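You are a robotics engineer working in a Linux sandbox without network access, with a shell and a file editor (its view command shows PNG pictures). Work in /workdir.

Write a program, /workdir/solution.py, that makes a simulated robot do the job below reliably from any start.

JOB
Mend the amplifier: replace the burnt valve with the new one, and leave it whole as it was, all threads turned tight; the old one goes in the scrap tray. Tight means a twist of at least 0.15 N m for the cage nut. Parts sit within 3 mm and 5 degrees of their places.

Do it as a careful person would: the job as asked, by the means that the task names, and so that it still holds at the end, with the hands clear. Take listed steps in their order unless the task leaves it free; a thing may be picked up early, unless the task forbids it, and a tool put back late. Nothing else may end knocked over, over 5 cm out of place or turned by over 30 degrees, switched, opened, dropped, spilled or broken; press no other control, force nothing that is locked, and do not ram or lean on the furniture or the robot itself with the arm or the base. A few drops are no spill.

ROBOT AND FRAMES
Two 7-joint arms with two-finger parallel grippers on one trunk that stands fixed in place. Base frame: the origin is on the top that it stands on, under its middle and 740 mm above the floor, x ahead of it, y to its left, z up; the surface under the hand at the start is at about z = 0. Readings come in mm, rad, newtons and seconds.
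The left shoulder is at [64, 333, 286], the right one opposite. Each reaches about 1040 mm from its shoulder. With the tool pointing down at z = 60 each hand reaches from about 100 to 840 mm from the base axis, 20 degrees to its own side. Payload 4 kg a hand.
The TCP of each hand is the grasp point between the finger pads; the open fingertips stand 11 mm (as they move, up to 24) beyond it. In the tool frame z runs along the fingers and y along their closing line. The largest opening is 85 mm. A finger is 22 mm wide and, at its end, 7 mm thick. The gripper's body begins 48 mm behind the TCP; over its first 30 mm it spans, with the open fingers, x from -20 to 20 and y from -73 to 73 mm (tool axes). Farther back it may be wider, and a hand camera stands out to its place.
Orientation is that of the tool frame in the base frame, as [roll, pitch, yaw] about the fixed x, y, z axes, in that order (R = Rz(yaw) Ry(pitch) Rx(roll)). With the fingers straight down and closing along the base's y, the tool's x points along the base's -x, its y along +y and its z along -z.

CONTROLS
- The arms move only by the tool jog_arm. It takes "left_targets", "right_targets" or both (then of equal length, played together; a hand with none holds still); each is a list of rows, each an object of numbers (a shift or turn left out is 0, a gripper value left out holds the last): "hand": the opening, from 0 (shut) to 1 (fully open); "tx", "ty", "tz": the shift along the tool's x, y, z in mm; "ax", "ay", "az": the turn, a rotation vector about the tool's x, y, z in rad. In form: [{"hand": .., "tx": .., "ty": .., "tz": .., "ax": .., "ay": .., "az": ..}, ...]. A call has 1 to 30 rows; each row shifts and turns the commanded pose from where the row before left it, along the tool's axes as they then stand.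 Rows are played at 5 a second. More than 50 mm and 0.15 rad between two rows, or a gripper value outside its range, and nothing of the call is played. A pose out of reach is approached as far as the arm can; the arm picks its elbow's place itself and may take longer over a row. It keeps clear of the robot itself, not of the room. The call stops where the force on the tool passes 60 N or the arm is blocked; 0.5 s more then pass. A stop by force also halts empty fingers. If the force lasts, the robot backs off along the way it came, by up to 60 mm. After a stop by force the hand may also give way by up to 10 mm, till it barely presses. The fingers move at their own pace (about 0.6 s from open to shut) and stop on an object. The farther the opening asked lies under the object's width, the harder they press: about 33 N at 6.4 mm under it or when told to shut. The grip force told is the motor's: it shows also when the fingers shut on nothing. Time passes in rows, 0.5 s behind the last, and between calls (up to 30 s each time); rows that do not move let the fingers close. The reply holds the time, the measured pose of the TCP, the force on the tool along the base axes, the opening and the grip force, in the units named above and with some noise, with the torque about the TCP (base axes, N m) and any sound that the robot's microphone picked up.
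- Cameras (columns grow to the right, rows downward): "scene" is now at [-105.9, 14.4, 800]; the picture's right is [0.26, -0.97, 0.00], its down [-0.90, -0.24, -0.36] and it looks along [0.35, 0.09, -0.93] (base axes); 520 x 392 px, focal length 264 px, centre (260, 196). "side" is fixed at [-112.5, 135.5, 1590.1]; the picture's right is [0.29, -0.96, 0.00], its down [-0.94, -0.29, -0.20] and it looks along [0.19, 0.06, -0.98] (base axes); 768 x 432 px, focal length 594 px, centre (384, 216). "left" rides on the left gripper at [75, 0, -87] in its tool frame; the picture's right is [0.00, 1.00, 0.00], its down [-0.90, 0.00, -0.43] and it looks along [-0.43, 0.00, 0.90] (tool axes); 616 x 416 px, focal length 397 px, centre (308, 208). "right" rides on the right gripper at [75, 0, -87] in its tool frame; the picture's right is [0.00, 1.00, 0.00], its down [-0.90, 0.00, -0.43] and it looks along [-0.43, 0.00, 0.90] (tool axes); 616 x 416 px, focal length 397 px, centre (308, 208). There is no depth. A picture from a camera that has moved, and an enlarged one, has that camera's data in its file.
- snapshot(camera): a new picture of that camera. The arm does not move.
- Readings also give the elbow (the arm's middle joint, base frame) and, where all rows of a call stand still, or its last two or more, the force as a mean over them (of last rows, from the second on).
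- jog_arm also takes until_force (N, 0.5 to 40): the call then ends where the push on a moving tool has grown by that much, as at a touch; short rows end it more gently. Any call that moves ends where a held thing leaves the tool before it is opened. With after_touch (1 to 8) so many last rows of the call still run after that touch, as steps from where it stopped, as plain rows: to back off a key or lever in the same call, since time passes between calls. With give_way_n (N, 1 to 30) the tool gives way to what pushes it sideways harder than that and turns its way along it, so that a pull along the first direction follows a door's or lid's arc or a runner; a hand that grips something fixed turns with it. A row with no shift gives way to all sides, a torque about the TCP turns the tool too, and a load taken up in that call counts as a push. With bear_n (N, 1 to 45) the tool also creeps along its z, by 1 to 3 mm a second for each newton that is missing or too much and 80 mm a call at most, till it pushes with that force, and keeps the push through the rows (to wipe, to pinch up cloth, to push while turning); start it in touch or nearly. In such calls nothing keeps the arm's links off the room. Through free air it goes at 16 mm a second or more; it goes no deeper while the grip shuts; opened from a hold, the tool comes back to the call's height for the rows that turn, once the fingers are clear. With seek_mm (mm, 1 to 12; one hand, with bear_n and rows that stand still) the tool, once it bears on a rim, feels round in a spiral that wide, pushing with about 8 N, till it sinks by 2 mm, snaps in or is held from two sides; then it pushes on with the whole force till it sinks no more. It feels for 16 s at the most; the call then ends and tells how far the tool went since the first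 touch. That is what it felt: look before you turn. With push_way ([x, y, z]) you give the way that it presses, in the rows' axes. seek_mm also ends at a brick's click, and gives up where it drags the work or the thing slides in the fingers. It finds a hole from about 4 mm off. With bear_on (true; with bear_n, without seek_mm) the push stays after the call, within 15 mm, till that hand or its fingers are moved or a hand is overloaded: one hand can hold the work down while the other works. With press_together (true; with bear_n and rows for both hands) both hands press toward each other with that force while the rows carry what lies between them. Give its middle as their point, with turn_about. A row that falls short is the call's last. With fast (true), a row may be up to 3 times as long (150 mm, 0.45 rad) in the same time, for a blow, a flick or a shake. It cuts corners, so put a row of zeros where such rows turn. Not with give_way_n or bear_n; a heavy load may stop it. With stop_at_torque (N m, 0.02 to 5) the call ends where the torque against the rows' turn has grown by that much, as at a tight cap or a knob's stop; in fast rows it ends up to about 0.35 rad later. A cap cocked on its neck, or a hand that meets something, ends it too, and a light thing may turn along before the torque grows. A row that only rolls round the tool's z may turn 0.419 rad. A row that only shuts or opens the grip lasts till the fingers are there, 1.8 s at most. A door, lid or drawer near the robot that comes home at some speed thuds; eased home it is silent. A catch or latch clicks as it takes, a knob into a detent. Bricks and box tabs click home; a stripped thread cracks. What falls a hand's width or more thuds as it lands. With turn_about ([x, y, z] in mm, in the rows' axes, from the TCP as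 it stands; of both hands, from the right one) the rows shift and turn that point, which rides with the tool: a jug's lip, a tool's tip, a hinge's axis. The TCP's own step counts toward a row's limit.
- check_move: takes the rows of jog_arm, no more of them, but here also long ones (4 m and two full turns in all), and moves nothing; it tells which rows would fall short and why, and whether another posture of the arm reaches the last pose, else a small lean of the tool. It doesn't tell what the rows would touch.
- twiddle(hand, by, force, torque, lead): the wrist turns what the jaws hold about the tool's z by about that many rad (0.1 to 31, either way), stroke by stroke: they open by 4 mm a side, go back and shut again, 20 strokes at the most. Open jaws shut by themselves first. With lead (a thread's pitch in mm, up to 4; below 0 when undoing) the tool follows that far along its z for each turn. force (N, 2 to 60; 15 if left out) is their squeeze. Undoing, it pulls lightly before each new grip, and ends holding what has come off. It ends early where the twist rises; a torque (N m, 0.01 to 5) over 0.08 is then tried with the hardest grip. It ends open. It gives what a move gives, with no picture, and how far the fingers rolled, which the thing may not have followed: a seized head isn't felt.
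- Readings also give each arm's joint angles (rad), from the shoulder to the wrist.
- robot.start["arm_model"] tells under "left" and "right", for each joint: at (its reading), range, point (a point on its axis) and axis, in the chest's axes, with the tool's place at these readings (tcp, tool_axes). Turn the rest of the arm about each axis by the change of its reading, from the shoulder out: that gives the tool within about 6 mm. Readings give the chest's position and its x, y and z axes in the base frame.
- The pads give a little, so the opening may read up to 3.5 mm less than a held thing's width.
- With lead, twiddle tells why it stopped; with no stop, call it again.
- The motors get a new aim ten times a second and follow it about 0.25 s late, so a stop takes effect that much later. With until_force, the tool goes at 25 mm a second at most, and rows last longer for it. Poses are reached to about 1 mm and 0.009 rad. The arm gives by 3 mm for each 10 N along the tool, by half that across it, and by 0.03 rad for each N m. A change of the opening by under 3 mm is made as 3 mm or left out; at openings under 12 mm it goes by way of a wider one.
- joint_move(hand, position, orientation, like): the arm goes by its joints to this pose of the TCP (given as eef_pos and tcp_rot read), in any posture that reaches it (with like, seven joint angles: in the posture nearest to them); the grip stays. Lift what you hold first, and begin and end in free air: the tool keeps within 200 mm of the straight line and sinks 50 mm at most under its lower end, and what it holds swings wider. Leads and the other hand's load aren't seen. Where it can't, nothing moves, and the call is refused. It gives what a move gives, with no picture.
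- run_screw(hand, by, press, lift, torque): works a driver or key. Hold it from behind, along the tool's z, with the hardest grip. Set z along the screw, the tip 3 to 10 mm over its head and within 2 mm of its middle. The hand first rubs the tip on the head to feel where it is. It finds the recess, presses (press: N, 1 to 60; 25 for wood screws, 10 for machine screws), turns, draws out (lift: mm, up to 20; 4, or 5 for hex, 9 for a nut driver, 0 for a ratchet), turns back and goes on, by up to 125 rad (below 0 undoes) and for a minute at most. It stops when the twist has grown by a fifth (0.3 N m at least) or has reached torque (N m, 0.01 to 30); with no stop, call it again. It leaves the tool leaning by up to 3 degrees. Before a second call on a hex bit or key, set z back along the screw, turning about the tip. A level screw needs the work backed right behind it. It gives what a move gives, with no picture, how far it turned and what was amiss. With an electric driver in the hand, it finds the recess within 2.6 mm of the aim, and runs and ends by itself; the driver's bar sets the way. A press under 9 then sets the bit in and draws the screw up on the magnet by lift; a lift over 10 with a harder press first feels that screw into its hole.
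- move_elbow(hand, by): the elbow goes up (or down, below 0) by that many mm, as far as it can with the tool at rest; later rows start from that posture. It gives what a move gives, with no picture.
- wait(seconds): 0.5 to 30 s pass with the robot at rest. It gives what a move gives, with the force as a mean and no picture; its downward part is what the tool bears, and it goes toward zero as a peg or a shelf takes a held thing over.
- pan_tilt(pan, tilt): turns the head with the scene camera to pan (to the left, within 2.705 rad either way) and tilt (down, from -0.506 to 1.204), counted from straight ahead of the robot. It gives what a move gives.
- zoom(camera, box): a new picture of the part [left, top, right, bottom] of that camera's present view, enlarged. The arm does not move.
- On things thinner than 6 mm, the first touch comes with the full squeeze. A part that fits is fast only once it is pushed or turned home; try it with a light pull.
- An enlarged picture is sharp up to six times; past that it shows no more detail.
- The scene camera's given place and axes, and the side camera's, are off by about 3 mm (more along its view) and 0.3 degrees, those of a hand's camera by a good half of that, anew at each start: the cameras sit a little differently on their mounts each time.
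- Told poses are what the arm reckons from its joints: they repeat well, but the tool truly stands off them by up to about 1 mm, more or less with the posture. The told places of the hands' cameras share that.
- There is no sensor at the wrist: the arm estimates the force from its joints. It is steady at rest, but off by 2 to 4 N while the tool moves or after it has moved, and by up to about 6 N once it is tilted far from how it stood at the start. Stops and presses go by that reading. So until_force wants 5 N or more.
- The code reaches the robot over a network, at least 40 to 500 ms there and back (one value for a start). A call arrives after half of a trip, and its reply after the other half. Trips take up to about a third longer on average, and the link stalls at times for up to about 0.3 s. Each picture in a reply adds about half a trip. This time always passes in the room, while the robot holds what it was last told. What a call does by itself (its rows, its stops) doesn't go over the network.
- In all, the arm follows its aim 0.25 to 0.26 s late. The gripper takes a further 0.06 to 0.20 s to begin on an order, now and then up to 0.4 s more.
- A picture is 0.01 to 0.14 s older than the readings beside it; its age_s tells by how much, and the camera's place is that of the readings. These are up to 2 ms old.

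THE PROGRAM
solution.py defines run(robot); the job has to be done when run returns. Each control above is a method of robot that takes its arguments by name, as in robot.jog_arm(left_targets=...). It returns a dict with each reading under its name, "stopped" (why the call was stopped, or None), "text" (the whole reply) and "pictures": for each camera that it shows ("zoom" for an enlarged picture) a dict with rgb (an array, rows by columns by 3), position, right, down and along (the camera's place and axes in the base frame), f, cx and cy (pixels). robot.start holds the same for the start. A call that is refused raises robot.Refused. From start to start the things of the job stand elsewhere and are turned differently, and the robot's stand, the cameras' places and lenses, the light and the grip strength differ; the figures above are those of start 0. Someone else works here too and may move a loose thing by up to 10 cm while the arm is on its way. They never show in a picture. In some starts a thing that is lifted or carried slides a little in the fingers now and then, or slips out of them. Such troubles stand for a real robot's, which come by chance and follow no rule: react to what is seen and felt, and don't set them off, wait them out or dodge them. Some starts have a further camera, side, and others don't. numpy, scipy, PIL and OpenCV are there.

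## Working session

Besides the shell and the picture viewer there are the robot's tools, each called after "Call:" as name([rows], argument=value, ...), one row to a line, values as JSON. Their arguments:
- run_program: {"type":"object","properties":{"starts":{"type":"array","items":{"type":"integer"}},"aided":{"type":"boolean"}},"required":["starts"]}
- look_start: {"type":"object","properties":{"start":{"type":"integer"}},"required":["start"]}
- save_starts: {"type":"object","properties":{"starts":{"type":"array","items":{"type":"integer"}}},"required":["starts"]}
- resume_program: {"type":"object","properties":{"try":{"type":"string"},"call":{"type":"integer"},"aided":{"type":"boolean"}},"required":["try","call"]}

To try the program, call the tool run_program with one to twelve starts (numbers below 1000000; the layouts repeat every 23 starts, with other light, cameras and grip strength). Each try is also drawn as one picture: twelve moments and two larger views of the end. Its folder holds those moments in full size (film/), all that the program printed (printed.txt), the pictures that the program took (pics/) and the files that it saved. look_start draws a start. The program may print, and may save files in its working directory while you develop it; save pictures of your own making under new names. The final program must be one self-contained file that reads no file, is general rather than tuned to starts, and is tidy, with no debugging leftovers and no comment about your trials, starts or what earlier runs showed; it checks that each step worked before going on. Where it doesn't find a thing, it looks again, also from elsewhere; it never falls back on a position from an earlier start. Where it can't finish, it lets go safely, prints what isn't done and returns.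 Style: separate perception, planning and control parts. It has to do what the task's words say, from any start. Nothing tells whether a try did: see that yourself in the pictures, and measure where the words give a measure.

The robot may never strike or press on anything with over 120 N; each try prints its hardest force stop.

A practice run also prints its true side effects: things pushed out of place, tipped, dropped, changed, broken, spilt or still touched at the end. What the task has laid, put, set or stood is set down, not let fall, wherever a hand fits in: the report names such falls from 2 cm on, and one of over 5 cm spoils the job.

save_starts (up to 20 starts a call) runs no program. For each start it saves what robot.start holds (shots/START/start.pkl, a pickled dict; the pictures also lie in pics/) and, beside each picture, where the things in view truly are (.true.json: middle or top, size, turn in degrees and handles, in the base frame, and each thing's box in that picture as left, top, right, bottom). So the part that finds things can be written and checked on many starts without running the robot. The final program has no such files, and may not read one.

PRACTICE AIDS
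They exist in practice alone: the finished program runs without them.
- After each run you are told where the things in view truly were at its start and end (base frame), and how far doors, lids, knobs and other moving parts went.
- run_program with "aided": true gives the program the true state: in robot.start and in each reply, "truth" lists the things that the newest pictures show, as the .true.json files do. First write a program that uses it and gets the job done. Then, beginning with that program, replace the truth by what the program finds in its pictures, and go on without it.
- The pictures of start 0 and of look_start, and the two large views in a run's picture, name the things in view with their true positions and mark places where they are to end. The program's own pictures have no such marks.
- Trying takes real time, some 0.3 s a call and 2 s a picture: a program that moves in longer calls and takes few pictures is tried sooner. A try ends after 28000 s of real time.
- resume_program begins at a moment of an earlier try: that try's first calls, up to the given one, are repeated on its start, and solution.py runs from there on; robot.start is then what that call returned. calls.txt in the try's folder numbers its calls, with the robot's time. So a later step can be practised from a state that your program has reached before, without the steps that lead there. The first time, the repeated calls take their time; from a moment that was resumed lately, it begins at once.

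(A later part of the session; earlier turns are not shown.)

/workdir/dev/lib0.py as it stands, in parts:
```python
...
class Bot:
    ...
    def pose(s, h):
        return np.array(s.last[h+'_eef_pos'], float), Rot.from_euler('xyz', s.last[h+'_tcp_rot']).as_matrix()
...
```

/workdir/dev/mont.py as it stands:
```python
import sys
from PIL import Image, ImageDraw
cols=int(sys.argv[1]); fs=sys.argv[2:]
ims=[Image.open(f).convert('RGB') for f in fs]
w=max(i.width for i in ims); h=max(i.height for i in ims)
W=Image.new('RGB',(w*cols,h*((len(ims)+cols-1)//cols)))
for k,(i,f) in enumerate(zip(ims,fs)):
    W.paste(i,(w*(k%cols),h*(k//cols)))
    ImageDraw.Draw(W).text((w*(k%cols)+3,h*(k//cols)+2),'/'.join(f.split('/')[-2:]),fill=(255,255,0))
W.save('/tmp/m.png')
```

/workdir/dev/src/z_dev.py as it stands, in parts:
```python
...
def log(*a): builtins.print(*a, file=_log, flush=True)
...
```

Call:
run_program(starts=[23,24,25,26,27,28], aided=true)

```text
start 23: the program ran to its end; ended at 1128 s after 475 calls; force stops 0; side effects: none; picture: runs/026_start23/film.png
truly, at the start (base frame, mm): amplifier chassis middle [186.0, 109.0, 94.0], turned -88.0 degrees; valve cage middle [143.0, 107.0, 128.0], turned -88.0 degrees; new valve middle [175.0, -76.0, 55.0], turned -180.0 degrees; cage nut middle [140.0, 203.0, 184.0], turned -88.0 degrees; cage nut middle [146.0, 11.0, 184.0], turned -88.0 degrees; scrap tray top [30.0, -151.0, 2.0], turned -95.0 degrees
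truly, at the end (base frame, mm): amplifier chassis middle [186.0, 109.0, 94.0], turned -88.0 degrees; valve cage middle [143.0, 108.0, 127.0], turned -88.0 degrees; new valve middle [144.0, 79.0, 102.0], turned -133.0 degrees; cage nut middle [140.0, 203.0, 183.0], turned 92.0 degrees; cage nut middle [146.0, 11.0, 184.0], turned 9.0 degrees; burnt valve middle [34.0, -149.0, 19.0], turned -108.0 degrees; scrap tray top [30.0, -151.0, 2.0], turned -95.0 degrees; valve stand middle [175.0, -106.0, 11.0], turned -90.0 degrees; amplifier leaflet middle [426.0, 497.0, 133.0], turned -105.0 degrees; scrap tray middle [30.0, -151.0, 18.0], turned -95.0 degrees
The amplifier is mended.

start 24: the program ran to its end; ended at 235 s after 94 calls; force stops 0; side effects: none; picture: runs/026_start24/film.png
truly, at the start (base frame, mm): amplifier chassis middle [240.0, 167.0, 94.0], turned -93.0 degrees; valve cage middle [197.0, 170.0, 128.0], turned -93.0 degrees; new valve middle [244.0, -89.0, 55.0], turned -171.0 degrees; cage nut middle [203.0, 266.0, 184.0], turned -93.0 degrees; cage nut middle [192.0, 74.0, 184.0], turned -93.0 degrees; scrap tray top [56.0, -156.0, 2.0], turned -108.0 degrees; amplifier leaflet middle [498.0, 432.0, 133.0], turned -95.0 degrees; valve stand middle [249.0, -118.0, 11.0], turned -81.0 degrees
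truly, at the end (base frame, mm): amplifier chassis middle [240.0, 167.0, 94.0], turned -93.0 degrees; valve cage middle [197.0, 170.0, 128.0], turned -93.0 degrees; new valve middle [244.0, -85.0, 55.0], turned -175.0 degrees; cage nut middle [203.0, 266.0, 184.0], turned -93.0 degrees; cage nut middle [112.0, -300.0, 12.0], turned 28.0 degrees; scrap tray top [56.0, -156.0, 2.0], turned -108.0 degrees; valve stand middle [249.0, -118.0, 11.0], turned -81.0 degrees; scrap tray middle [56.0, -156.0, 18.0], turned -108.0 degrees
Stopped: the cage nut could not be picked up. Not done: take off a cage nut; take off a cage nut; take off a cage; take off a clamp cap; take off a clamp cap; take off a clamp; put the burnt valve in the scrap tray; plug in the new valve; put back a clamp; put back a clamp cap; put back a clamp cap; put back a cage; put back a cage nut; put back a cage nut.

start 25: the program ran to its end; ended at 528 s after 243 calls; force stops 0; side effects: none; picture: runs/026_start25/film.png
truly, at the start (base frame, mm): amplifier chassis middle [229.0, 157.0, 94.0], turned -97.0 degrees; valve cage middle [186.0, 162.0, 128.0], turned -97.0 degrees; new valve middle [313.0, -66.0, 55.0], turned 156.0 degrees; cage nut middle [197.0, 257.0, 184.0], turned -97.0 degrees; cage nut middle [175.0, 67.0, 184.0], turned -97.0 degrees; scrap tray top [137.0, -133.0, 2.0], turned -67.0 degrees; amplifier leaflet middle [490.0, 528.0, 133.0], turned -91.0 degrees; valve stand middle [301.0, -93.0, 11.0], turned -114.0 degrees
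truly, at the end (base frame, mm): amplifier chassis middle [229.0, 157.0, 94.0], turned -97.0 degrees; valve clamp middle [406.0, -299.0, 11.0], turned -90.0 degrees; valve cage middle [485.0, -28.0, 73.0], turned -90.0 degrees; good valve middle [189.0, 190.0, 102.0], turned -97.0 degrees; new valve middle [183.0, 136.0, 103.0], turned 149.0 degrees; clamp cap middle [335.0, -334.0, 9.0], turned -90.0 degrees; clamp cap middle [476.0, -333.0, 9.0], turned -90.0 degrees; cage nut middle [330.0, -270.0, 8.0], turned 92.0 degrees; cage nut middle [480.0, -268.0, 8.0], turned 20.0 degrees; burnt valve middle [142.0, -129.0, 19.0], turned -116.0 degrees; scrap tray top [137.0, -133.0, 2.0], turned -67.0 degrees; valve stand middle [301.0, -93.0, 11.0], turned -114.0 degrees; scrap tray middle [137.0, -133.0, 18.0], turned -67.0 degrees; amplifier leaflet middle [490.0, 528.0, 133.0], turned -91.0 degrees
Stopped: the valve is not seen in its place. Not done: plug in the new valve; put back a clamp; put back a clamp cap; put back a clamp cap; put back a cage; put back a cage nut; put back a cage nut.

start 26: the program ran to its end; ended at 1140 s after 506 calls; force stops 0; side effects: none; picture: runs/026_start26/film.png
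truly, at the start (base frame, mm): amplifier chassis middle [219.0, 158.0, 94.0], turned -91.0 degrees; valve cage middle [176.0, 158.0, 128.0], turned -91.0 degrees; new valve middle [317.0, -95.0, 55.0], turned -150.0 degrees; cage nut middle [177.0, 254.0, 184.0], turned -91.0 degrees; cage nut middle [174.0, 62.0, 184.0], turned -91.0 degrees; scrap tray top [154.0, -98.0, 2.0], turned -108.0 degrees; amplifier leaflet middle [481.0, 378.0, 133.0], turned -100.0 degrees; valve stand middle [332.0, -121.0, 11.0], turned -60.0 degrees
truly, at the end (base frame, mm): amplifier chassis middle [219.0, 158.0, 94.0], turned -91.0 degrees; valve cage middle [175.0, 160.0, 128.0], turned -91.0 degrees; new valve middle [175.0, 130.0, 103.0], turned -154.0 degrees; cage nut middle [178.0, 254.0, 184.0], turned 77.0 degrees; cage nut middle [174.0, 62.0, 183.0], turned 3.0 degrees; burnt valve middle [159.0, -97.0, 19.0], turned -124.0 degrees; scrap tray top [154.0, -98.0, 2.0], turned -108.0 degrees; valve stand middle [332.0, -121.0, 11.0], turned -60.0 degrees; scrap tray middle [154.0, -98.0, 18.0], turned -108.0 degrees
The amplifier is mended.

start 27: the program ran to its end; ended at 1185 s after 550 calls; force stops 0; side effects: none; picture: runs/026_start27/film.png
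truly, at the start (base frame, mm): amplifier chassis middle [236.0, 142.0, 94.0], turned -86.0 degrees; valve cage middle [193.0, 139.0, 128.0], turned -86.0 degrees; new valve middle [208.0, -51.0, 55.0], turned -142.0 degrees; cage nut middle [186.0, 235.0, 184.0], turned -86.0 degrees; cage nut middle [200.0, 43.0, 184.0], turned -86.0 degrees; scrap tray top [40.0, -165.0, 2.0], turned -66.0 degrees; amplifier leaflet middle [479.0, 481.0, 133.0], turned -89.0 degrees; valve stand middle [226.0, -74.0, 11.0], turned -52.0 degrees
truly, at the end (base frame, mm): amplifier chassis middle [236.0, 142.0, 94.0], turned -86.0 degrees; valve cage middle [192.0, 140.0, 127.0], turned -86.0 degrees; new valve middle [195.0, 111.0, 102.0], turned 161.0 degrees; cage nut middle [186.0, 235.0, 183.0], turned 76.0 degrees; cage nut middle [200.0, 43.0, 183.0], turned -2.0 degrees; burnt valve middle [43.0, -164.0, 19.0], turned -114.0 degrees; scrap tray top [40.0, -165.0, 2.0], turned -66.0 degrees; valve stand middle [227.0, -74.0, 11.0], turned -52.0 degrees; scrap tray middle [40.0, -165.0, 18.0], turned -66.0 degrees; amplifier leaflet middle [479.0, 481.0, 133.0], turned -89.0 degrees
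The amplifier is mended.

start 28: the program ran to its end; ended at 57 s after 19 calls; force stops 0; side effects: none; picture: runs/026_start28/film.png
truly, at the start (base frame, mm): amplifier chassis middle [249.0, 149.0, 94.0], turned -102.0 degrees; valve cage middle [207.0, 158.0, 128.0], turned -102.0 degrees; new valve middle [260.0, -56.0, 55.0], turned -159.0 degrees; cage nut middle [227.0, 252.0, 184.0], turned -102.0 degrees; cage nut middle [187.0, 64.0, 184.0], turned -102.0 degrees; scrap tray top [72.0, -178.0, 2.0], turned -101.0 degrees; amplifier leaflet middle [500.0, 464.0, 133.0], turned -91.0 degrees
truly, at the end (base frame, mm): amplifier chassis middle [249.0, 149.0, 94.0], turned -102.0 degrees; valve cage middle [207.0, 158.0, 128.0], turned -102.0 degrees; new valve middle [260.0, -56.0, 55.0], turned -159.0 degrees; cage nut middle [227.0, 252.0, 184.0], turned -102.0 degrees; cage nut middle [187.0, 64.0, 184.0], turned -102.0 degrees; scrap tray top [72.0, -178.0, 2.0], turned -101.0 degrees; valve stand middle [270.0, -84.0, 11.0], turned -69.0 degrees; scrap tray middle [72.0, -178.0, 18.0], turned -101.0 degrees
Stopped: the amplifier, the valve stand or the tray was not found. Not done: find the amplifier, the new valve and the tray; take off a cage nut; take off a cage nut; take off a cage; take off a clamp cap; take off a clamp cap; take off a clamp; put the burnt valve in the scrap tray; plug in the new valve; put back a clamp; put back a clamp cap; put back a clamp cap; put back a cage; put back a cage nut; put back a cage nut.
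```

```bash
cd /workdir; cat > dev/lg.sh <<'E'
#!/bin/sh
# lg.sh run from to
sed -E 's/ q=\[[^]]*\]//; s/  +/ /g; s/jog_arm/j/; s/; the commanded pose.*(\[.heard)/ \1/; s/; the commanded pose.*//' /workdir/runs/$1/log.txt | cut -c1-${W:-190} | sed -n "${2:-1},${3:-\$}p"
E
chmod +x dev/lg.sh; dev/lg.sh 026_start28 1 45; echo; grep -n "left the tool\|thud" runs/026_*/log.txt | cut -c1-150
```

```text
 #1 [1.5] j 0 p=[369.7 -67.9 454.6] F=[ 0.3 -0.1 -0.2] Mz=-0.01 w=85.2 g=0.0 
 #2 [3.1] j 4 p=[300.5 -68.4 453.8] F=[0.5 1.6 1.8] Mz=0.04 w=85.2 g=0.1 
 #3 [20.9] joint_move 0['hand', 'position', 'like', 'orientation'] p=[300.6 -68.3 453.8] F=[0.7 1.8 1.9] Mz=0.04 w=85.2 g=0.0 
 #4 [24.0] j 12 p=[299.6 -59.7 430.5] F=[-0.2 -0.8 1.1] Mz=-0.01 w=85.2 g=0.1 
 #5 [25.4] pan_tilt 0['pan', 'tilt'] p=[299.7 -59.7 430.5] F=[ 0. -0.7 0.9] Mz=-0.01 w=85.2 g=0.0 
 #6 snapshot {'camera': 'scene'} pic 1
FIT locate pic1 closed_amplifier_shape (91.00, 180) d=[ -4.7 44.6 -0. -11.7] -> [205.3 159.6 -0. 78.3] s=0.94 
FIT locate pic1 closed_amplifier_shape (91.00, 180) d=[ 15.5 69.4 0. -182. ] -> [325.5 339.4 0. -92. ] s=0.49 
FIT locate pic1 tray_shape (56.00, 90) d=[ -9.6 -7.8 0. -11.2] -> [ 70.4 -172.8 0. 78.8] s=0.98 
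FIT locate pic1 stand_shape (42.00, 90) d=[-6.3 20.8 -0. 20.1] -> [268.7 -79.2 -0. 110.1] s=1.00 
FIT locate pic1 stand_shape (42.00, 90) d=[ 18.6 -29. -0. 20. ] -> [268.6 -79. -0. 110. ] s=1.00 
FIT locate pic1 stand_shape (42.00, 90) d=[ 24.9 -12.8 0. 86.9] -> [ 364.9 -552.8 0. 176.9] s=0.58 
FIT locate pic1 stand_shape (42.00, 90) d=[-24.8 -1. 0. -89.7] -> [ 510.2 -541. 0. 0.3] s=0.54 
CALL measure_amplifier ()
 #7 [30.1] j 13 p=[212.5 194.3 289.5] F=[ 0.3 -0.1 0.9] Mz=0.06 w=85.2 g=0.2 
 #8 snapshot {'camera': 'right'} pic 2
FIT locate pic2 closed_amplifier_shape (25, 5) d=[ 3.5 -3.1 0. 0.7] -> [208.8 156.5 0. 78.9] s=0.37 
RET measure_amplifier False 
 #9 [35.2] j 18 p=[ 270.6 -300.2 400.4] F=[0.2 1. 1.2] Mz=-0.02 w=85.2 g=0.1 
 #10 [36.6] pan_tilt 0['pan', 'tilt'] p=[ 270.6 -300.1 400.4] F=[0. 0.8 1.2] Mz=-0.01 w=85.2 g=0.0 
 #11 snapshot {'camera': 'scene'} pic 3
FIT locate pic3 closed_amplifier_shape (91.00, 180) d=[ -6.3 39.8 0. -11.5] -> [203.7 159.8 0. 78.5] s=0.95 
FIT locate pic3 closed_amplifier_shape (91.00, 180) d=[ 3.2 71.5 0. 178.4] -> [323.2 341.5 0. 268.4] s=0.53 
FIT locate pic3 tray_shape (56.00, 90) d=[ -8. 13.1 0. -10.8] -> [ 67. -171.9 0. 79.2] s=0.96 
FIT locate pic3 tray_shape (56.00, 90) d=[ 9.5 32. 0. -98.3] -> [ 94.5 -33. 0. -8.3] s=0.54 
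FIT locate pic3 stand_shape (42.00, 90) d=[-2.9 10.8 -0. 20.2] -> [267.1 -79.2 -0. 110.2] s=0.98 
FIT locate pic3 stand_shape (42.00, 90) d=[ 26.7 -34.4 0. 20.2] -> [266.7 -79.4 0. 110.2] s=0.98 
FIT locate pic3 stand_shape (42.00, 90) d=[-25.7 -10.3 0. -74.5] -> [509.3 254.7 0. 15.5] s=0.62 
FIT locate pic3 stand_shape (42.00, 90) d=[-24.9 34.8 -0. 19. ] -> [ 275.1 -100.2 -0. 109. ] s=0.69 
CALL measure_amplifier ()
 #12 [42.2] j 18 p=[209.7 194.5 289.9] F=[ 0. -0.4 1.3] Mz=0.04 w=85.2 g=0.0 
 #13 snapshot {'camera': 'right'} pic 4
FIT locate pic4 closed_amplifier_shape (25, 5) d=[ 5.8 -2.4 0. -0.3] -> [209.5 157.3 0. 78.2] s=0.32 
RET measure_amplifier False 
 #14 [46.3] j 13 p=[290.7 29.4 430. ] F=[ 0.2 -0.3 0.4] Mz=0.15 w=85.2 g=0.1 
 #15 [47.9] pan_tilt 0['pan', 'tilt'] p=[290.7 29.5 430. ] F=[ 0. -0.5 0.5] Mz=0.15 w=85.2 g=0.2 
 #16 snapshot {'camera': 'scene'} pic 5
FIT locate pic5 closed_amplifier_shape (91.00, 180) d=[ -8.8 44.3 -0. -11.7] -> [206.2 159.3 -0. 78.3] s=0.95 
FIT locate pic5 closed_amplifier_shape (91.00, 180) d=[-48.3 69.3 -0. -25.1] -> [266.7 339.3 -0. 64.9] s=0.55 
FIT locate pic5 tray_shape (56.00, 90) d=[-10.1 -8.8 0. -11.6] -> [ 69.9 -173.8 0. 78.4] s=1.00 
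FIT locate pic5 stand_shape (42.00, 90) d=[-5.4 20.1 -0. 20.5] -> [269.6 -79.9 -0. 110.5] s=0.94 
FIT locate pic5 stand_shape (42.00, 90) d=[ 19.6 -30.7 -0. 20.4] -> [269.6 -80.7 -0. 110.4] s=0.96 
FIT locate pic5 stand_shape (42.00, 90) d=[-41.2 -2.4 0. -91.2] -> [ 448.8 -542.4 0. -1.2] s=0.54 
FIT locate pic5 stand_shape (42.00, 90) d=[ 12.1 22.7 0. -92. ] -> [ 547.1 -487.3 0. -2. ] s=0.48 
CALL measure_amplifier ()

runs/026_start24/log.txt:97:  #57 [170.4] jog_arm 19 p=[258.1  -3.9 250.2] F=[-0.4  1.2  0.5] Mz=-0.09 w=0.0 g=32.9 q=[ 0.1  0.8 -1.6  1.8  0.8  1.5  
```

```bash
cd /workdir; n=$(grep -n "RET unscrew" runs/026_start24/log.txt | head -1 | cut -d: -f1); dev/lg.sh 026_start24 $((n-3)) $((n+45)); echo ======; n=$(grep -n "CALL plug_in" runs/026_start25/log.txt | head -1 | cut -d: -f1); dev/lg.sh 026_start25 $n $((n+75))
```

```text
 #55 [166.8] j 1 p=[192.8 73.9 210.1] F=[-2.6 -1.5 0.3] Mz=-0.16 w=24.0 g=39.3 
RET take_hold True held=[192.4 74.2 183.4 86.8] off=[ 0.3 0.3 26.7]
 #56 [169.0] j 8['until_force'] p=[192.6 74.3 224. ] F=[-0.4 0.1 -1.7] Mz=-0.19 w=24.0 g=39.8 
RET unscrew held=[192.3 74.6 197.3 86.4] off=[ 0.3 0.3 26.7]
CALL set_down (<cage nut [192.4 74.2 183.4 86.8]>, [ 480. -270. 0. 90.])
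 #57 [170.4] j 19 p=[258.1 -3.9 250.2] F=[-0.4 1.2 0.5] Mz=-0.09 w=0.0 g=32.9 stopped in row 4 (right hand): the held thing left the tool ['heard: thud']
 #58 [171.6] wait 0['seconds'] p=[258.1 -3.9 250.2] F=[-0.6 1.4 0.1] Mz=-0.09 w=0.0 g=33.3 
RAISE set_down Dropped 
CALL pick_up (<cage nut [258. -3.6 0. 67.2]>)
CALL find (<cage nut [258. -3.6 0. 67.2]>)
 #59 [175.3] j 15 p=[257.1 -3.9 117.2] F=[0.7 0.7 0.4] Mz=0.1 w=85.2 g=0.1 
 #60 snapshot {'camera': 'right'} pic 11
FIT locate pic11 nut_shape (12, 0) d=[4.4 1.1 0. 0. ] -> [262.4 -2.5 0. 67.2] s=0.00 truth-fit=[-59.4 268.5 176. ] tilt 0
FIT locate pic11 nut_shape (130, 0) d=[ -17.1 -113.6 0. -0. ] -> [ 241. -117.2 0. 67.2] s=0.54 truth-fit=[-129. -182.8 -5. ] tilt 90
 #61 [179.1] j 10 p=[259. 51.9 300.2] F=[-0.2 0.4 1.1] Mz=-0.08 w=85.2 g=0.0 
 #62 snapshot {'camera': 'right'} pic 12
FIT locate pic12 nut_shape (150, 0) d=[ -20.9 -138.5 0. -0. ] -> [ 237.1 -142.1 0. 67.2] s=0.65 truth-fit=[-125.1 -157.9 -5. ] tilt 90
CALL grasp_angles (<cage nut [ 237.1 -142.1 0. 67.2]>)
RET grasp_angles (90, 0) 
 #63 [183.2] j 14 p=[ 237. -142.6 61.9] F=[2. 0.1 0.4] Mz=-0.12 w=48.4 g=0.0 
 #64 snapshot {'camera': 'right'} pic 13
FIT locate pic13 nut_shape (12, 0) d=[ 9.7 -8. -0. 0. ] -> [ 246.8 -150.1 0. 67.2] s=0.32 truth-fit=[-134.8 -149.9 -5. ] tilt 90
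 #65 [185.3] j 5 p=[ 236.5 -142.3 121.8] F=[ 0.6 1.5 -1.4] Mz=-0.21 w=48.4 g=0.0 
CALL find (<cage nut [ 237.1 -142.1 0. 67.2]>)
 #66 [187.3] j 5 p=[ 237.4 -141.6 116.9] F=[0.4 0.4 0.7] Mz=-0.14 w=85.2 g=0.1 
 #67 snapshot {'camera': 'right'} pic 14
FIT locate pic14 nut_shape (12, 0) d=[10.3 -5.8 0. -0. ] -> [ 247.5 -147.9 0. 67.2] s=0.35 truth-fit=[-135.5 -152.1 -5. ] tilt 90
FIT locate pic14 nut_shape (130, 0) d=[12.7 32. 0. -0. ] -> [ 249.9 -110.1 0. 67.2] s=0.46 truth-fit=[-137.9 -189.9 -5. ] tilt 90
 #68 [191.1] j 10 p=[237. -87.4 300.3] F=[1. 1.4 0.4] Mz=-0.07 w=85.2 g=0.1 
 #69 snapshot {'camera': 'right'} pic 15
FIT locate pic15 nut_shape (150, 0) d=[12. 33.7 0. -0. ] -> [ 249.1 -108.5 0. 67.2] s=0.64 truth-fit=[-137.1 -191.5 -5. ] tilt 90
CALL grasp_angles (<cage nut [ 249.1 -108.5 0. 67.2]>)
RET grasp_angles (90, 0) 
 #70 [194.5] j 10 p=[ 248.9 -108.5 62.4] F=[ 0.3 -1. 1. ] Mz=-0.14 w=48.4 g=0.1 
 #71 snapshot {'camera': 'right'} pic 16
FIT locate pic16 nut_shape (12, 0) d=[-0.4 4.9 -0. 0. ] -> [ 248.7 -103.6 0. 67.2] s=0.33 truth-fit=[-136.7 -196.4 -5. ] tilt 90
 #72 [196.6] j 5 p=[ 249.3 -108.2 121.8] F=[0.8 0.8 1.5] Mz=-0.07 w=48.4 g=0.0 
CALL find (<cage nut [ 249.1 -108.5 0. 67.2]>)
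 #73 [198.6] j 5 p=[ 249.3 -108.9 116.9] F=[0.6 0.8 0.6] Mz=-0.13 w=85.2 g=0.0 
 #74 snapshot {'camera': 'right'} pic 17
FIT locate pic17 nut_shape (12, 0) d=[-7.3 5.3 -0. 0. ] -> [ 241.7 -103.2 -0. 67.2] s=0.47 truth-fit=[-129.7 -196.8 -5. ] tilt 90
FIT locate pic17 nut_shape (130, 0) d=[ 0.4 -13.8 -0. 0. ] -> [ 249.5 -122.3 0. 67.2] s=0.53 truth-fit=[-137.5 -177.7 -5. ] tilt 90
 #75 [202.4] j 10 p=[249. -53.1 300.1] F=[ 0.5 0.5 -0.5] Mz=-0.04 w=85.2 g=0.1 
 #76 snapshot {'camera': 'right'} pic 18
FIT locate pic18 nut_shape (150, 0) d=[-6.4 14.2 0. -0. ] -> [242.7 -94.2 0. 67.2] s=0.65 truth-fit=[-130.7 -205.8 -5. ] tilt 90
CALL grasp_angles (<cage nut [242.7 -94.2 0. 67.2]>)
RET grasp_angles (90, 0) 
 #77 [205.7] j 10 p=[242.1 -94.8 61.6] F=[0.4 1.1 0.2] Mz=0.01 w=48.4 g=0.0 
 #78 snapshot {'camera': 'right'} pic 19
======
CALL plug_in_new_valve ()
CALL pick_up (<valve [313.7 -67. 10. 67.9]>)
CALL find (<valve [313.7 -67. 10. 67.9]>)
 #200 [469.7] j 12 p=[313.6 -66.7 173.1] F=[ 1.1 1.1 -0.7] Mz=0.07 w=84.7 g=0.0 
 #201 snapshot {'camera': 'right'} pic 33
FIT locate pic33 valve_shape (12, 0) d=[-0.2 0.2 -0. 0. ] -> [313.5 -66.7 10. 67.9] s=0.90 truth-fit=[-0.5 0.7 0. ] tilt 0
CALL grasp_angles (<valve [313.5 -66.7 10. 67.9]>)
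RET grasp_angles (90, 0) 
 #202 [472.3] j 6 p=[313.8 -66.7 117.3] F=[ 0.8 0.1 -0.5] Mz=0.12 w=46.0 g=0.1 
 #203 snapshot {'camera': 'right'} pic 34
FIT locate pic34 valve_shape (12, 0) d=[-0. -0.1 -0. 0. ] -> [313.5 -66.9 10. 67.9] s=0.95 truth-fit=[-0.5 0.9 0. ] tilt 0
 #204 [474.0] j 3 p=[312.9 -67.4 112.9] F=[0.7 0. 0.7] Mz=0.06 w=46.0 g=0.0 
 #205 [475.2] j 3 p=[313.9 -66.9 113.2] F=[0.4 0.3 0.4] Mz=0.01 w=46.0 g=0.1 
 #206 [477.3] j 7['until_force'] p=[313.6 -66.7 82.8] F=[0.1 0.2 0.9] Mz=0.08 w=46.0 g=0.0 
 #207 snapshot {'camera': 'right'} pic 35
FIT locate pic35 valve_shape (3, 0) d=[-0.1 0.1 -0. 0. ] -> [313.4 -66.8 10. 67.9] s=0.78 truth-fit=[-0.4 0.8 0. ] tilt 0
CALL take_hold (<valve [313.4 -66.8 10. 67.9]>)
 #208 [479.6] j 1 p=[313.6 -66.8 83.1] F=[-0.1 0.2 1. ] Mz=0.08 w=29.3 g=31.0 
RET take_hold True held=[313.4 -66.8 10. 67.9] off=[ 0. -0.3 73.1]
 #209 snapshot {'camera': 'right'} pic 36
FIT locate pic36 valve_shape (3, 0) d=[-0.6 -0.1 -0. 0. ] -> [312.8 -66.9 10. 67.9] s=0.80 truth-fit=[0.2 0.9 0. ] tilt 0
 #210 [481.8] j 5 p=[313.5 -66.7 113.5] F=[-0.1 1.2 -3.1] Mz=-0.01 w=29.3 g=31.2 
RET pick_up held=[312.8 -66.8 40.4 67.9] off=[-0.1 -0.9 73.1]
CALL enter (-28.00)
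 #211 [485.2] j 14 p=[183.5 134.2 218. ] F=[0.2 0.5 0.2] Mz=-0.07 w=29.3 g=30.9 
 #212 snapshot {'camera': 'right'} pic 37
FIT locate pic37 chassis_shape (8, 2) d=[-0.8 -0.3 -0. 0. ] -> [185.7 161.7 -0. 83.3] s=0.68 
FIT locate_height pic37 valve_shape (12, 4) d=[ 0.2 -0. -1.2 -0. ] -> [182.5 134.2 143.7 61.4] s=0.88 truth-fit=[0.5 0.8 1.3] tilt 0
FIT locate pic37 socket_shape (3) d=[-0.1 -0.2 -0. 0. ] -> [183.1 134.1 57. 83.3] s=1.00 
 #213 [486.9] j 3 p=[183.5 134.2 218.1] F=[0.3 0.5 0.1] Mz=-0.08 w=29.3 g=31.1 
 #214 [488.1] j 3 p=[184.8 134.1 219.1] F=[-0.1 1. -0.3] Mz=-0.08 w=29.3 g=30.7 
 #215 [489.4] j 3 p=[183.7 134.2 219. ] F=[ 1.1 1.5 -0.7] Mz=-0.06 w=29.3 g=30.8 
 #216 [492.8] j 14['until_force'] p=[184. 133.8 152.5] F=[-0.3 0.3 0.8] Mz=0.13 w=29.3 g=30.9 
 #217 [494.1] j 3 p=[183.9 133.7 157.7] F=[ 0. 1. -2.] Mz=0.04 w=29.3 g=30.6 
 #218 [497.1] j 16['until_force'] p=[183.6 133.9 140.1] F=[ 0.3 -0.9 0.4] Mz=0.05 w=29.3 g=30.3 stopped in row 12 (right hand): the force on the tool changed by as much as was asked
 #219 snapshot {'camera': 'right'} pic 38
FIT locate_height pic38 valve_shape (12, 4) d=[ 0. -0.1 0.4 0. ] -> [182.8 133.8 66.3 61. ] s=0.68 truth-fit=[0.2 1.2 0.7] tilt 1
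RET enter True held=[182.8 133.8 66.3 61. ] off=[-0.2 -0.7 73.8]
CALL press ()
 #220 [498.8] j 3 p=[183.6 133.9 139.9] F=[ 0.4 -1. 2.6] Mz=0.04 w=29.3 g=30.7 
 #221 [500.0] j 3 p=[183.7 133.9 138.6] F=[-0.3 -1.6 5.9] Mz=0.03 w=29.3 g=30.8 
 #222 [501.3] j 3 p=[183.7 134. 138.4] F=[ 0. -2. 6.9] Mz=0.02 w=29.3 g=31.1 
 #223 [502.5] j 3 p=[183.9 134.1 136.2] F=[ 0.3 -1.1 5.9] Mz=0.05 w=29.3 g=30.7 
 #224 [503.8] j 3 p=[183.8 134.1 135.9] F=[ 0.2 -1.9 9.1] Mz=0.04 w=29.3 g=30.6 
 #225 [505.0] j 3 p=[183.7 134. 135.5] F=[ 0. -2.4 11.1] Mz=0.05 w=29.3 g=31.3 
 #226 [506.2] j 3 p=[183.7 134.1 135.1] F=[ 0. -2.7 12.7] Mz=0.04 w=29.3 g=30.7 
 #227 [507.5] j 3 p=[183.8 134.7 134.7] F=[ 0. -2.9 15.1] Mz=0.03 w=29.3 g=31.0 
 #228 [508.7] j 3 p=[183.8 134.7 134.3] F=[ 0.1 -2.5 16.4] Mz=0.04 w=29.3 g=30.6 
 #229 [510.0] j 3 p=[183.8 135.3 134.2] F=[ 0. -2.6 18.5] Mz=0.04 w=29.3 g=31.0 
 #230 [511.2] j 3 p=[183.9 136. 133.9] F=[ 0. -2.3 20.1] Mz=0.02 w=29.3 g=31.1 
 #231 [512.4] j 3 p=[183.8 135.7 130.4] F=[ 0.2 -2.4 17.9] Mz=0.01 w=29.3 g=31.1 ['heard: snap']
RET press True held=[183.2 136.1 56.6 61. ] off=[-0.2 -0.7 73.8]
 #232 [514.1] j 5 p=[183.8 135.7 130.4] F=[0.6 0.6 8.2] Mz=0.01 w=29.3 g=30.9 
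 #233 [515.5] j 4 p=[183.9 135.6 130.4] F=[0.7 1.8 4.2] Mz=0.01 w=29.3 g=30.8 
 #234 [516.8] j 3 p=[183.9 135.5 130.4] F=[0.6 2.7 2.3] Mz=0.01 w=29.3 g=31.0 
 #235 [517.8] j 1 p=[183.8 133.9 129.9] F=[-0.2 0.8 0.1] Mz=-0.02 w=41.4 g=0.0 
 #236 [519.4] j 5 p=[184. 134.2 165.2] F=[-0.6 -0.4 -1.9] Mz=-0.04 w=41.4 g=0.1 
CALL check_home (valve, -28.00)
 #237 snapshot {'camera': 'right'} pic 39
FIT locate_height pic39 valve_shape (3, 12) d=[-0.1 -0. -2.7 0. ] -> [183.1 134.2 54.3 83.3] s=0.63 truth-fit=[-0.1 1.8 2.7] tilt 3
 #238 [521.5] j 5 p=[182.9 134.4 199.4] F=[ 0.3 -0.4 -2.2] Mz=-0.01 w=85.1 g=0.0 
 #239 snapshot {'camera': 'right'} pic 40
FIT locate pic40 chassis_shape (8, 2) d=[-0.7 -0.6 -0. 0.2] -> [185.8 161.4 -0. 83.5] s=0.59 
 #240 snapshot {'camera': 'right'} pic 41
FIT locate_height pic41 valve_shape (3, 12) d=[-0.1 -0. -3. 0. ] -> [183.2 134.2 54. 83.3] s=0.55 truth-fit=[-0.2 1.8 3. ] tilt 3
 #241 [524.0] j 5 p=[183.4 134.2 200.2] F=[ 0.5 -0.3 -1.9] Mz=0.0 w=85.1 g=0.1 
 #242 snapshot {'camera': 'right'} pic 42
FIT locate pic42 chassis_shape (8, 2) d=[-1. -0.4 -0. 0.1] -> [185.5 161.6 -0. 83.4] s=0.58 
RAISE check_home Unfinished the valve is not seen in its place
RAISE plug_in_new_valve Unfinished the valve is not seen in its place
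CALL withdraw ()
 #243 [527.8] j 13 p=[ 300.1 -150. 330.9] F=[ 0.3 1.7 -0.5] Mz=0.16 w=85.1 g=0.0 
END 527.8 mount [ 1.1 -0.6 -0.6] [-0.2 -0.7 -0.1] amp [186.5 162.1 0. 83.3]
```

```bash
cd /workdir; grep -n "nut\b\|NUT\|grip" dev/x1.py | head -50; for r in 23 26 27; do echo == $r; grep -A3 "CALL check_home" runs/026_start$r/log.txt | grep FIT | cut -c1-170; done; python3 dev/mont.py 2 runs/026_start28/s002.png runs/026_start23/s002.png runs/026_start25/s039.png runs/026_start25/s041.png
```

```text
27:    width = property(lambda s: float(s.read('gripper_width')))
64:    def grip(s, mm): return s.play([{'hand': mm/85.}])
123:        a.grip(opening); a.to_z(z+70); s.snap(name.replace(' ', '')+'_parked'); s.find(name, np.array(xy))
130:            if 'cage' in name and 'nut' not in name or name == 'valve clamp': yaw = yaw+(t['yaw']-yaw+90) % 180-90
135:        a.to_z(z, step=5, until_force=8); a.grip(0); s.inhand(name, name.replace(' ', '')+'_grip')
158:        a.grip(0); s.strokes(-1, 13)
162:            print('NUT STILL ON', k); a.to_z(z0); a.grip(34); a.move([*a.p, lo]); s.strokes(-1, 1)
163:        s.park('cage nut', spot, 27); a.to_z(250); a.call('move_elbow', hand='right', by=300)
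168:        a.to_z(z, step=5, until_force=8); s.snap(name.replace(' ', '')+'_open'); a.grip(0); s.inhand(name, name.replace(' ', '')+'_grip')
173:        print('PULL', name, peak, 'grip', a.read('finger_force'))
186:        d, t = s.carry(name, xy, s.yaw_at(xy) if name in ('cage nut', 'clamp cap') else s.yaw, high, z+hover)
199:        cage = s.known['valve cage']; nuts = sorted([np.array(t['centre'][:2]) for t in s.truth if t['name'] == 'cage nut'], key=lambda c: c[1])
205:        a.move([*s.c, 250, s.yaw], hand=40); s.snap('cage_over'); a.to_z(205, step=5, until_force=8); a.grip(0); s.inhand('valve cage', 'cage_grip')
211:        a.move([*s.c, 210, s.yaw], hand=28); a.to_z(173, step=5, until_force=8); a.grip(0); s.inhand('valve clamp', 'clamp_grip')
226:        a.to_z(a.position[2]+0.3); a.grip(45)
232:        s.seat('new valve', s.amp(ub), 139, 290, 40); s.press('new valve', 38); a.grip(42); a.to_z(200); s.snap('valve_in'); print('VALVE', s.known['new valve'])
233:        s.fetch('valve clamp', clamp_spot, 30, 28); s.seat('valve clamp', s.c, 173); a.to_z(a.position[2]+.3); a.grip(28); a.to_z(240); s.snap('clamp_in')
235:            s.fetch('clamp cap', cap_spot[u], 27, 35); s.seat('clamp cap', s.amp(u), 175); s.press('clamp cap', 38); a.grip(32); a.to_z(215); s.snap('cap_in'); print('CAP', s.find('clamp cap', s.amp(u)))
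237:        s.fetch('valve cage', cage_spot, 150, 40); s.seat('valve cage', s.c, 205, 355, 135); a.to_z(a.position[2]+.3); a.grip(40)
240:            s.fetch('cage nut', nut_spot[u], 27, 48); s.seat('cage nut', s.amp(u), 209)
241:            a.to_z(a.position[2]+.3); a.grip(36); xy = s.amp(u); az = np.degrees(np.arctan2(xy[1]+333, xy[0]-64))
243:            s.strokes(1, 16, 0.22); s.snap('nut_turned'); print('NUT', s.find('cage nut', s.amp(u)))
245:            print('TWIDDLE', r['stopped']); s.snap('nut_tight'); print('NUT', s.find('cage nut', s.amp(u)))
247:            a.grip(45); a.to_z(250)
== 23
FIT locate_height pic40 valve_shape (3, 12) d=[-0.  -0.   0.9 -0. ] -> [143.5  79.5  57.9  91.9] s=0.93 truth-fit=[ 0.5  0.5 -0.9] tilt 0
FIT locate_height pic47 clamp_shape (3, 12) d=[0.3 0.1 0.2 0.1] -> [142.9 107.6 143.2  92. ] s=0.87 truth-fit=[ 0.1  0.4 -0.2] tilt 0
FIT locate_height pic68 cage_shape (3, 12) d=[ 0.   0.  -0.1 -0.1] -> [142.6 107.5  54.9  91.8] s=0.85 truth-fit=[0.4 0.5 0.1] tilt 0
== 26
FIT locate_height pic40 valve_shape (3, 12) d=[ 0.1 -0.  -2.   0. ] -> [175.5 130.4  55.   88.9] s=0.75 truth-fit=[0.5 1.6 2. ] tilt 3
FIT locate_height pic47 clamp_shape (3, 12) d=[-0.   0.1 -0.6 -0.1] -> [175.9 158.5 142.4  88.8] s=0.85 truth-fit=[0.1 0.5 0.6] tilt 0
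FIT locate_height pic66 cage_shape (3, 12) d=[-0.   0.1 -1.6 -0.1] -> [175.9 158.5  53.4  88.9] s=0.78 truth-fit=[-0.9  1.5  1.6] tilt 0
== 27
FIT locate_height pic41 valve_shape (3, 12) d=[ 0.   0.1  0.7 -0. ] -> [195.4 111.9  57.7  94.1] s=0.92 truth-fit=[-0.4  0.1 -0.7] tilt 1
FIT locate_height pic49 clamp_shape (3, 12) d=[0.1 0.1 1.6 0. ] -> [193.4 139.8 144.6  94.1] s=0.97 truth-fit=[-0.4 -1.8 -1.6] tilt 0
FIT locate_height pic74 cage_shape (3, 12) d=[-0.2  0.  -0.3  0.1] -> [193.2 139.7  54.7  94.2] s=0.38 truth-fit=[-1.2  0.3  0.3] tilt 0
```

View /tmp/m.png

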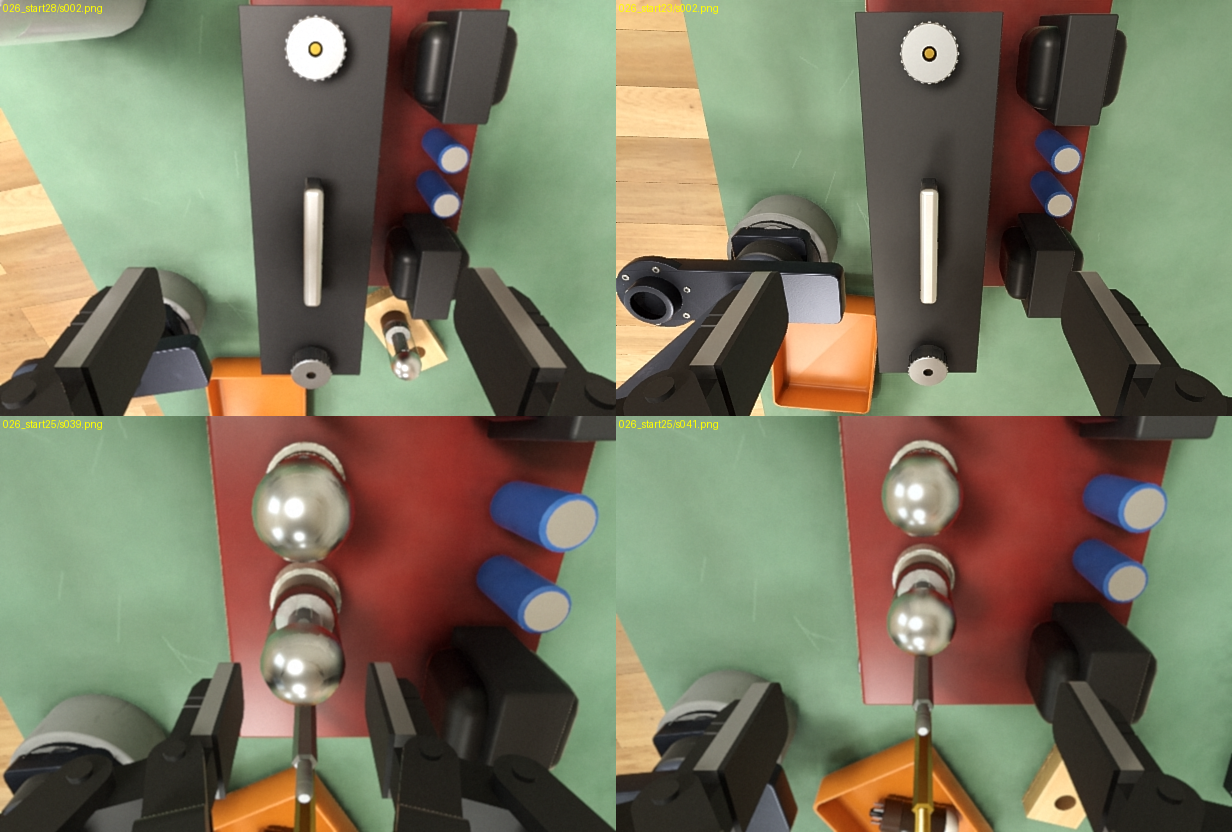

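```bash
cd /workdir; grep -l "left the tool" -r runs --include=*.txt | head; sed -n 108,195p dev/x1.py; cat runs/026_start24/calls.txt | sed -n 54,59p | cut -c1-700
```

```text
runs/026_start24/log.txt
runs/025_start37/log.txt
        return s.c + u*np.array([np.cos(y), np.sin(y)]) + v*np.array([np.sin(y), -np.cos(y)])
    def carry(s, name, xy, yaw, high, z):
        a = s.a
        s.inhand(name, name.replace(' ', '')+'_lifted')
        a.to_z(high if a.p[0] < 350 else min(high, 315), step=30)
        a.move([*xy, high if xy[0] < 350 else min(high, 315), yaw]); a.to_z(z, step=30)
        r = s.inhand(name, name.replace(' ', '')+'_carried')
        if r is None or np.linalg.norm(r[0]) > 100:
            s.snap('slipped', 'scene'); print('SLIPPED', name, s.truth); raise Trouble('slipped')
        return r
    def park(s, name, xy, z, high=250, opening=45):
        a = s.a
        s.carry(name, xy, 90, high, z+25)
        a.to_z(z-8, step=3, until_force=6)
        a.to_z(a.position[2]+0.3)
        a.grip(opening); a.to_z(z+70); s.snap(name.replace(' ', '')+'_parked'); s.find(name, np.array(xy))
    def fetch(s, name, xy, z, opening, high=250, yaw=90):
        a = s.a
        a.to_z(high); a.move([*xy, high, yaw], hand=85); a.to_z(z+90)
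        for _ in range(3):
            s.snap(name.replace(' ', '')+'_find'); t = s.find(name, np.array(xy)); 
            far = np.hypot(*(np.array(t['centre'][:2])-a.p[:2])) > 5; xy = t['centre'][:2]
            if 'cage' in name and 'nut' not in name or name == 'valve clamp': yaw = yaw+(t['yaw']-yaw+90) % 180-90
            if not far: break
            a.move([*xy, z+90, yaw])
        a.move([*xy, z+35, yaw], hand=opening)
        s.snap(name.replace(' ', '')+'_near'); s.find(name, np.array(xy))
        a.to_z(z, step=5, until_force=8); a.grip(0); s.inhand(name, name.replace(' ', '')+'_grip')
        a.to_z(z+30, step=10)
    def span(s, xy):
        d = np.array([64, 333])-xy
        hi = np.degrees(np.arctan2(d[1], d[0]))-42 if np.linalg.norm(d) < 210 else 175
        return hi-183.3, hi
    def strokes(s, sign, n, stop=None):
        a = s.a
        for i in range(n):
            rows = [{'hand': 21/85}]+[{'az': sign*0.4, 'tz': sign*0.1*(k % 8 < 5)} for k in range(8)]
            r = a.play(rows, **({'stop_at_torque': stop} if stop else {}))
            a.p = a.p-[0, 0, sign*0.5]
            if r['stopped']:
                print('STROKE STOP', i, r['stopped']); return True
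            if 'out of reach' in r['text']: raise Trouble('stroke reach')
            if i < n-1 or sign > 0: a.play([{'hand': 34/85}]+[{'az': -sign*0.4}]*8)
            else: a.angles[0] += 183.35; a.R = a.R @ Rotation.from_rotvec([0, 0, -3.2]).as_matrix()
    def unscrew(s, u, spot):
        a = s.a; xy = s.amp(u); lo, hi = s.span(xy)
        a.to_z(260); a.move([*xy, 260, min(s.yaw, hi)], hand=85); s.snap('nut_a')
        a.move([*xy, 245, hi]); s.snap('nut_b')
        a.move([*xy, 245, lo], hand=50); s.snap('nut_c')
        a.to_z(203, step=5, until_force=8); s.snap('nut_d')
        a.grip(0); s.strokes(-1, 13)
        for k in range(5):
            z0 = a.p[2]
            if not a.to_z(z0+14, step=2, until_force=7): break
            print('NUT STILL ON', k); a.to_z(z0); a.grip(34); a.move([*a.p, lo]); s.strokes(-1, 1)
        s.park('cage nut', spot, 27); a.to_z(250); a.call('move_elbow', hand='right', by=300)
    def yaw_at(s, xy): return min(s.yaw, s.span(xy)[1])
    def pull(s, name, z, opening, xy):
        a = s.a
        a.to_z(250); a.move([*xy, 250, s.yaw_at(xy)], hand=opening); s.snap(name.replace(' ', '')+'_over'); a.to_z(z+35); s.snap(name.replace(' ', '')+'_near')
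        a.to_z(z, step=5, until_force=8); s.snap(name.replace(' ', '')+'_open'); a.grip(0); s.inhand(name, name.replace(' ', '')+'_grip')
        peak = 0
        for i in range(9):
            a.to_z(a.p[2]+2.5); f = -a.force[2]; peak = max(peak, f)
            if a.position[2] > z+7 and f < 8: break
        print('PULL', name, peak, 'grip', a.read('finger_force'))
        a.to_z(z+30, step=10)
    def press(s, name, limit):
        a = s.a; peak = 0; z0 = a.position[2]
        for i in range(16):
            a.to_z(a.p[2]-1.5); peak = max(peak, a.force[2])
            if a.heard('snap') or a.force[2] > limit: break
        print('PRESS', name, peak, 'snap', a.heard('snap'), 'from', z0, 'to', a.position[2]); s.inhand(name, name.replace(' ', '')+'_pressed')
        for i in range(4):
            if a.force[2] < 3: break
            a.to_z(a.p[2]+a.force[2]/3.3*0.9, step=2)
    def seat(s, name, xy, z, high=250, hover=22):
        a = s.a
        d, t = s.carry(name, xy, s.yaw_at(xy) if name in ('cage nut', 'clamp cap') else s.yaw, high, z+hover)
        off = (a.rotation @ d)[:2]
        if np.linalg.norm(off) > 1.8: print('SHIFT', off); a.move([*(xy-off), a.p[2]])
        a.to_z(z-6, step=2, until_force=6)
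        print('SEAT', name, a.position[2], 'expected', z, a.force); s.inhand(name, name.replace(' ', '')+'_seated')
    def overview(s, tag):
        a = s.a
        a.to_z(max(a.p[2], 250)); a.move([*s.amp(35), 290, s.yaw], hand=85); s.snap(tag)
    def run(s):
        a = s.a
54 165.7 s jog_arm
55 166.8 s jog_arm
56 169.0 s jog_arm
57 170.4 s jog_arm
58 171.6 s wait
59 175.3 s jog_arm
```

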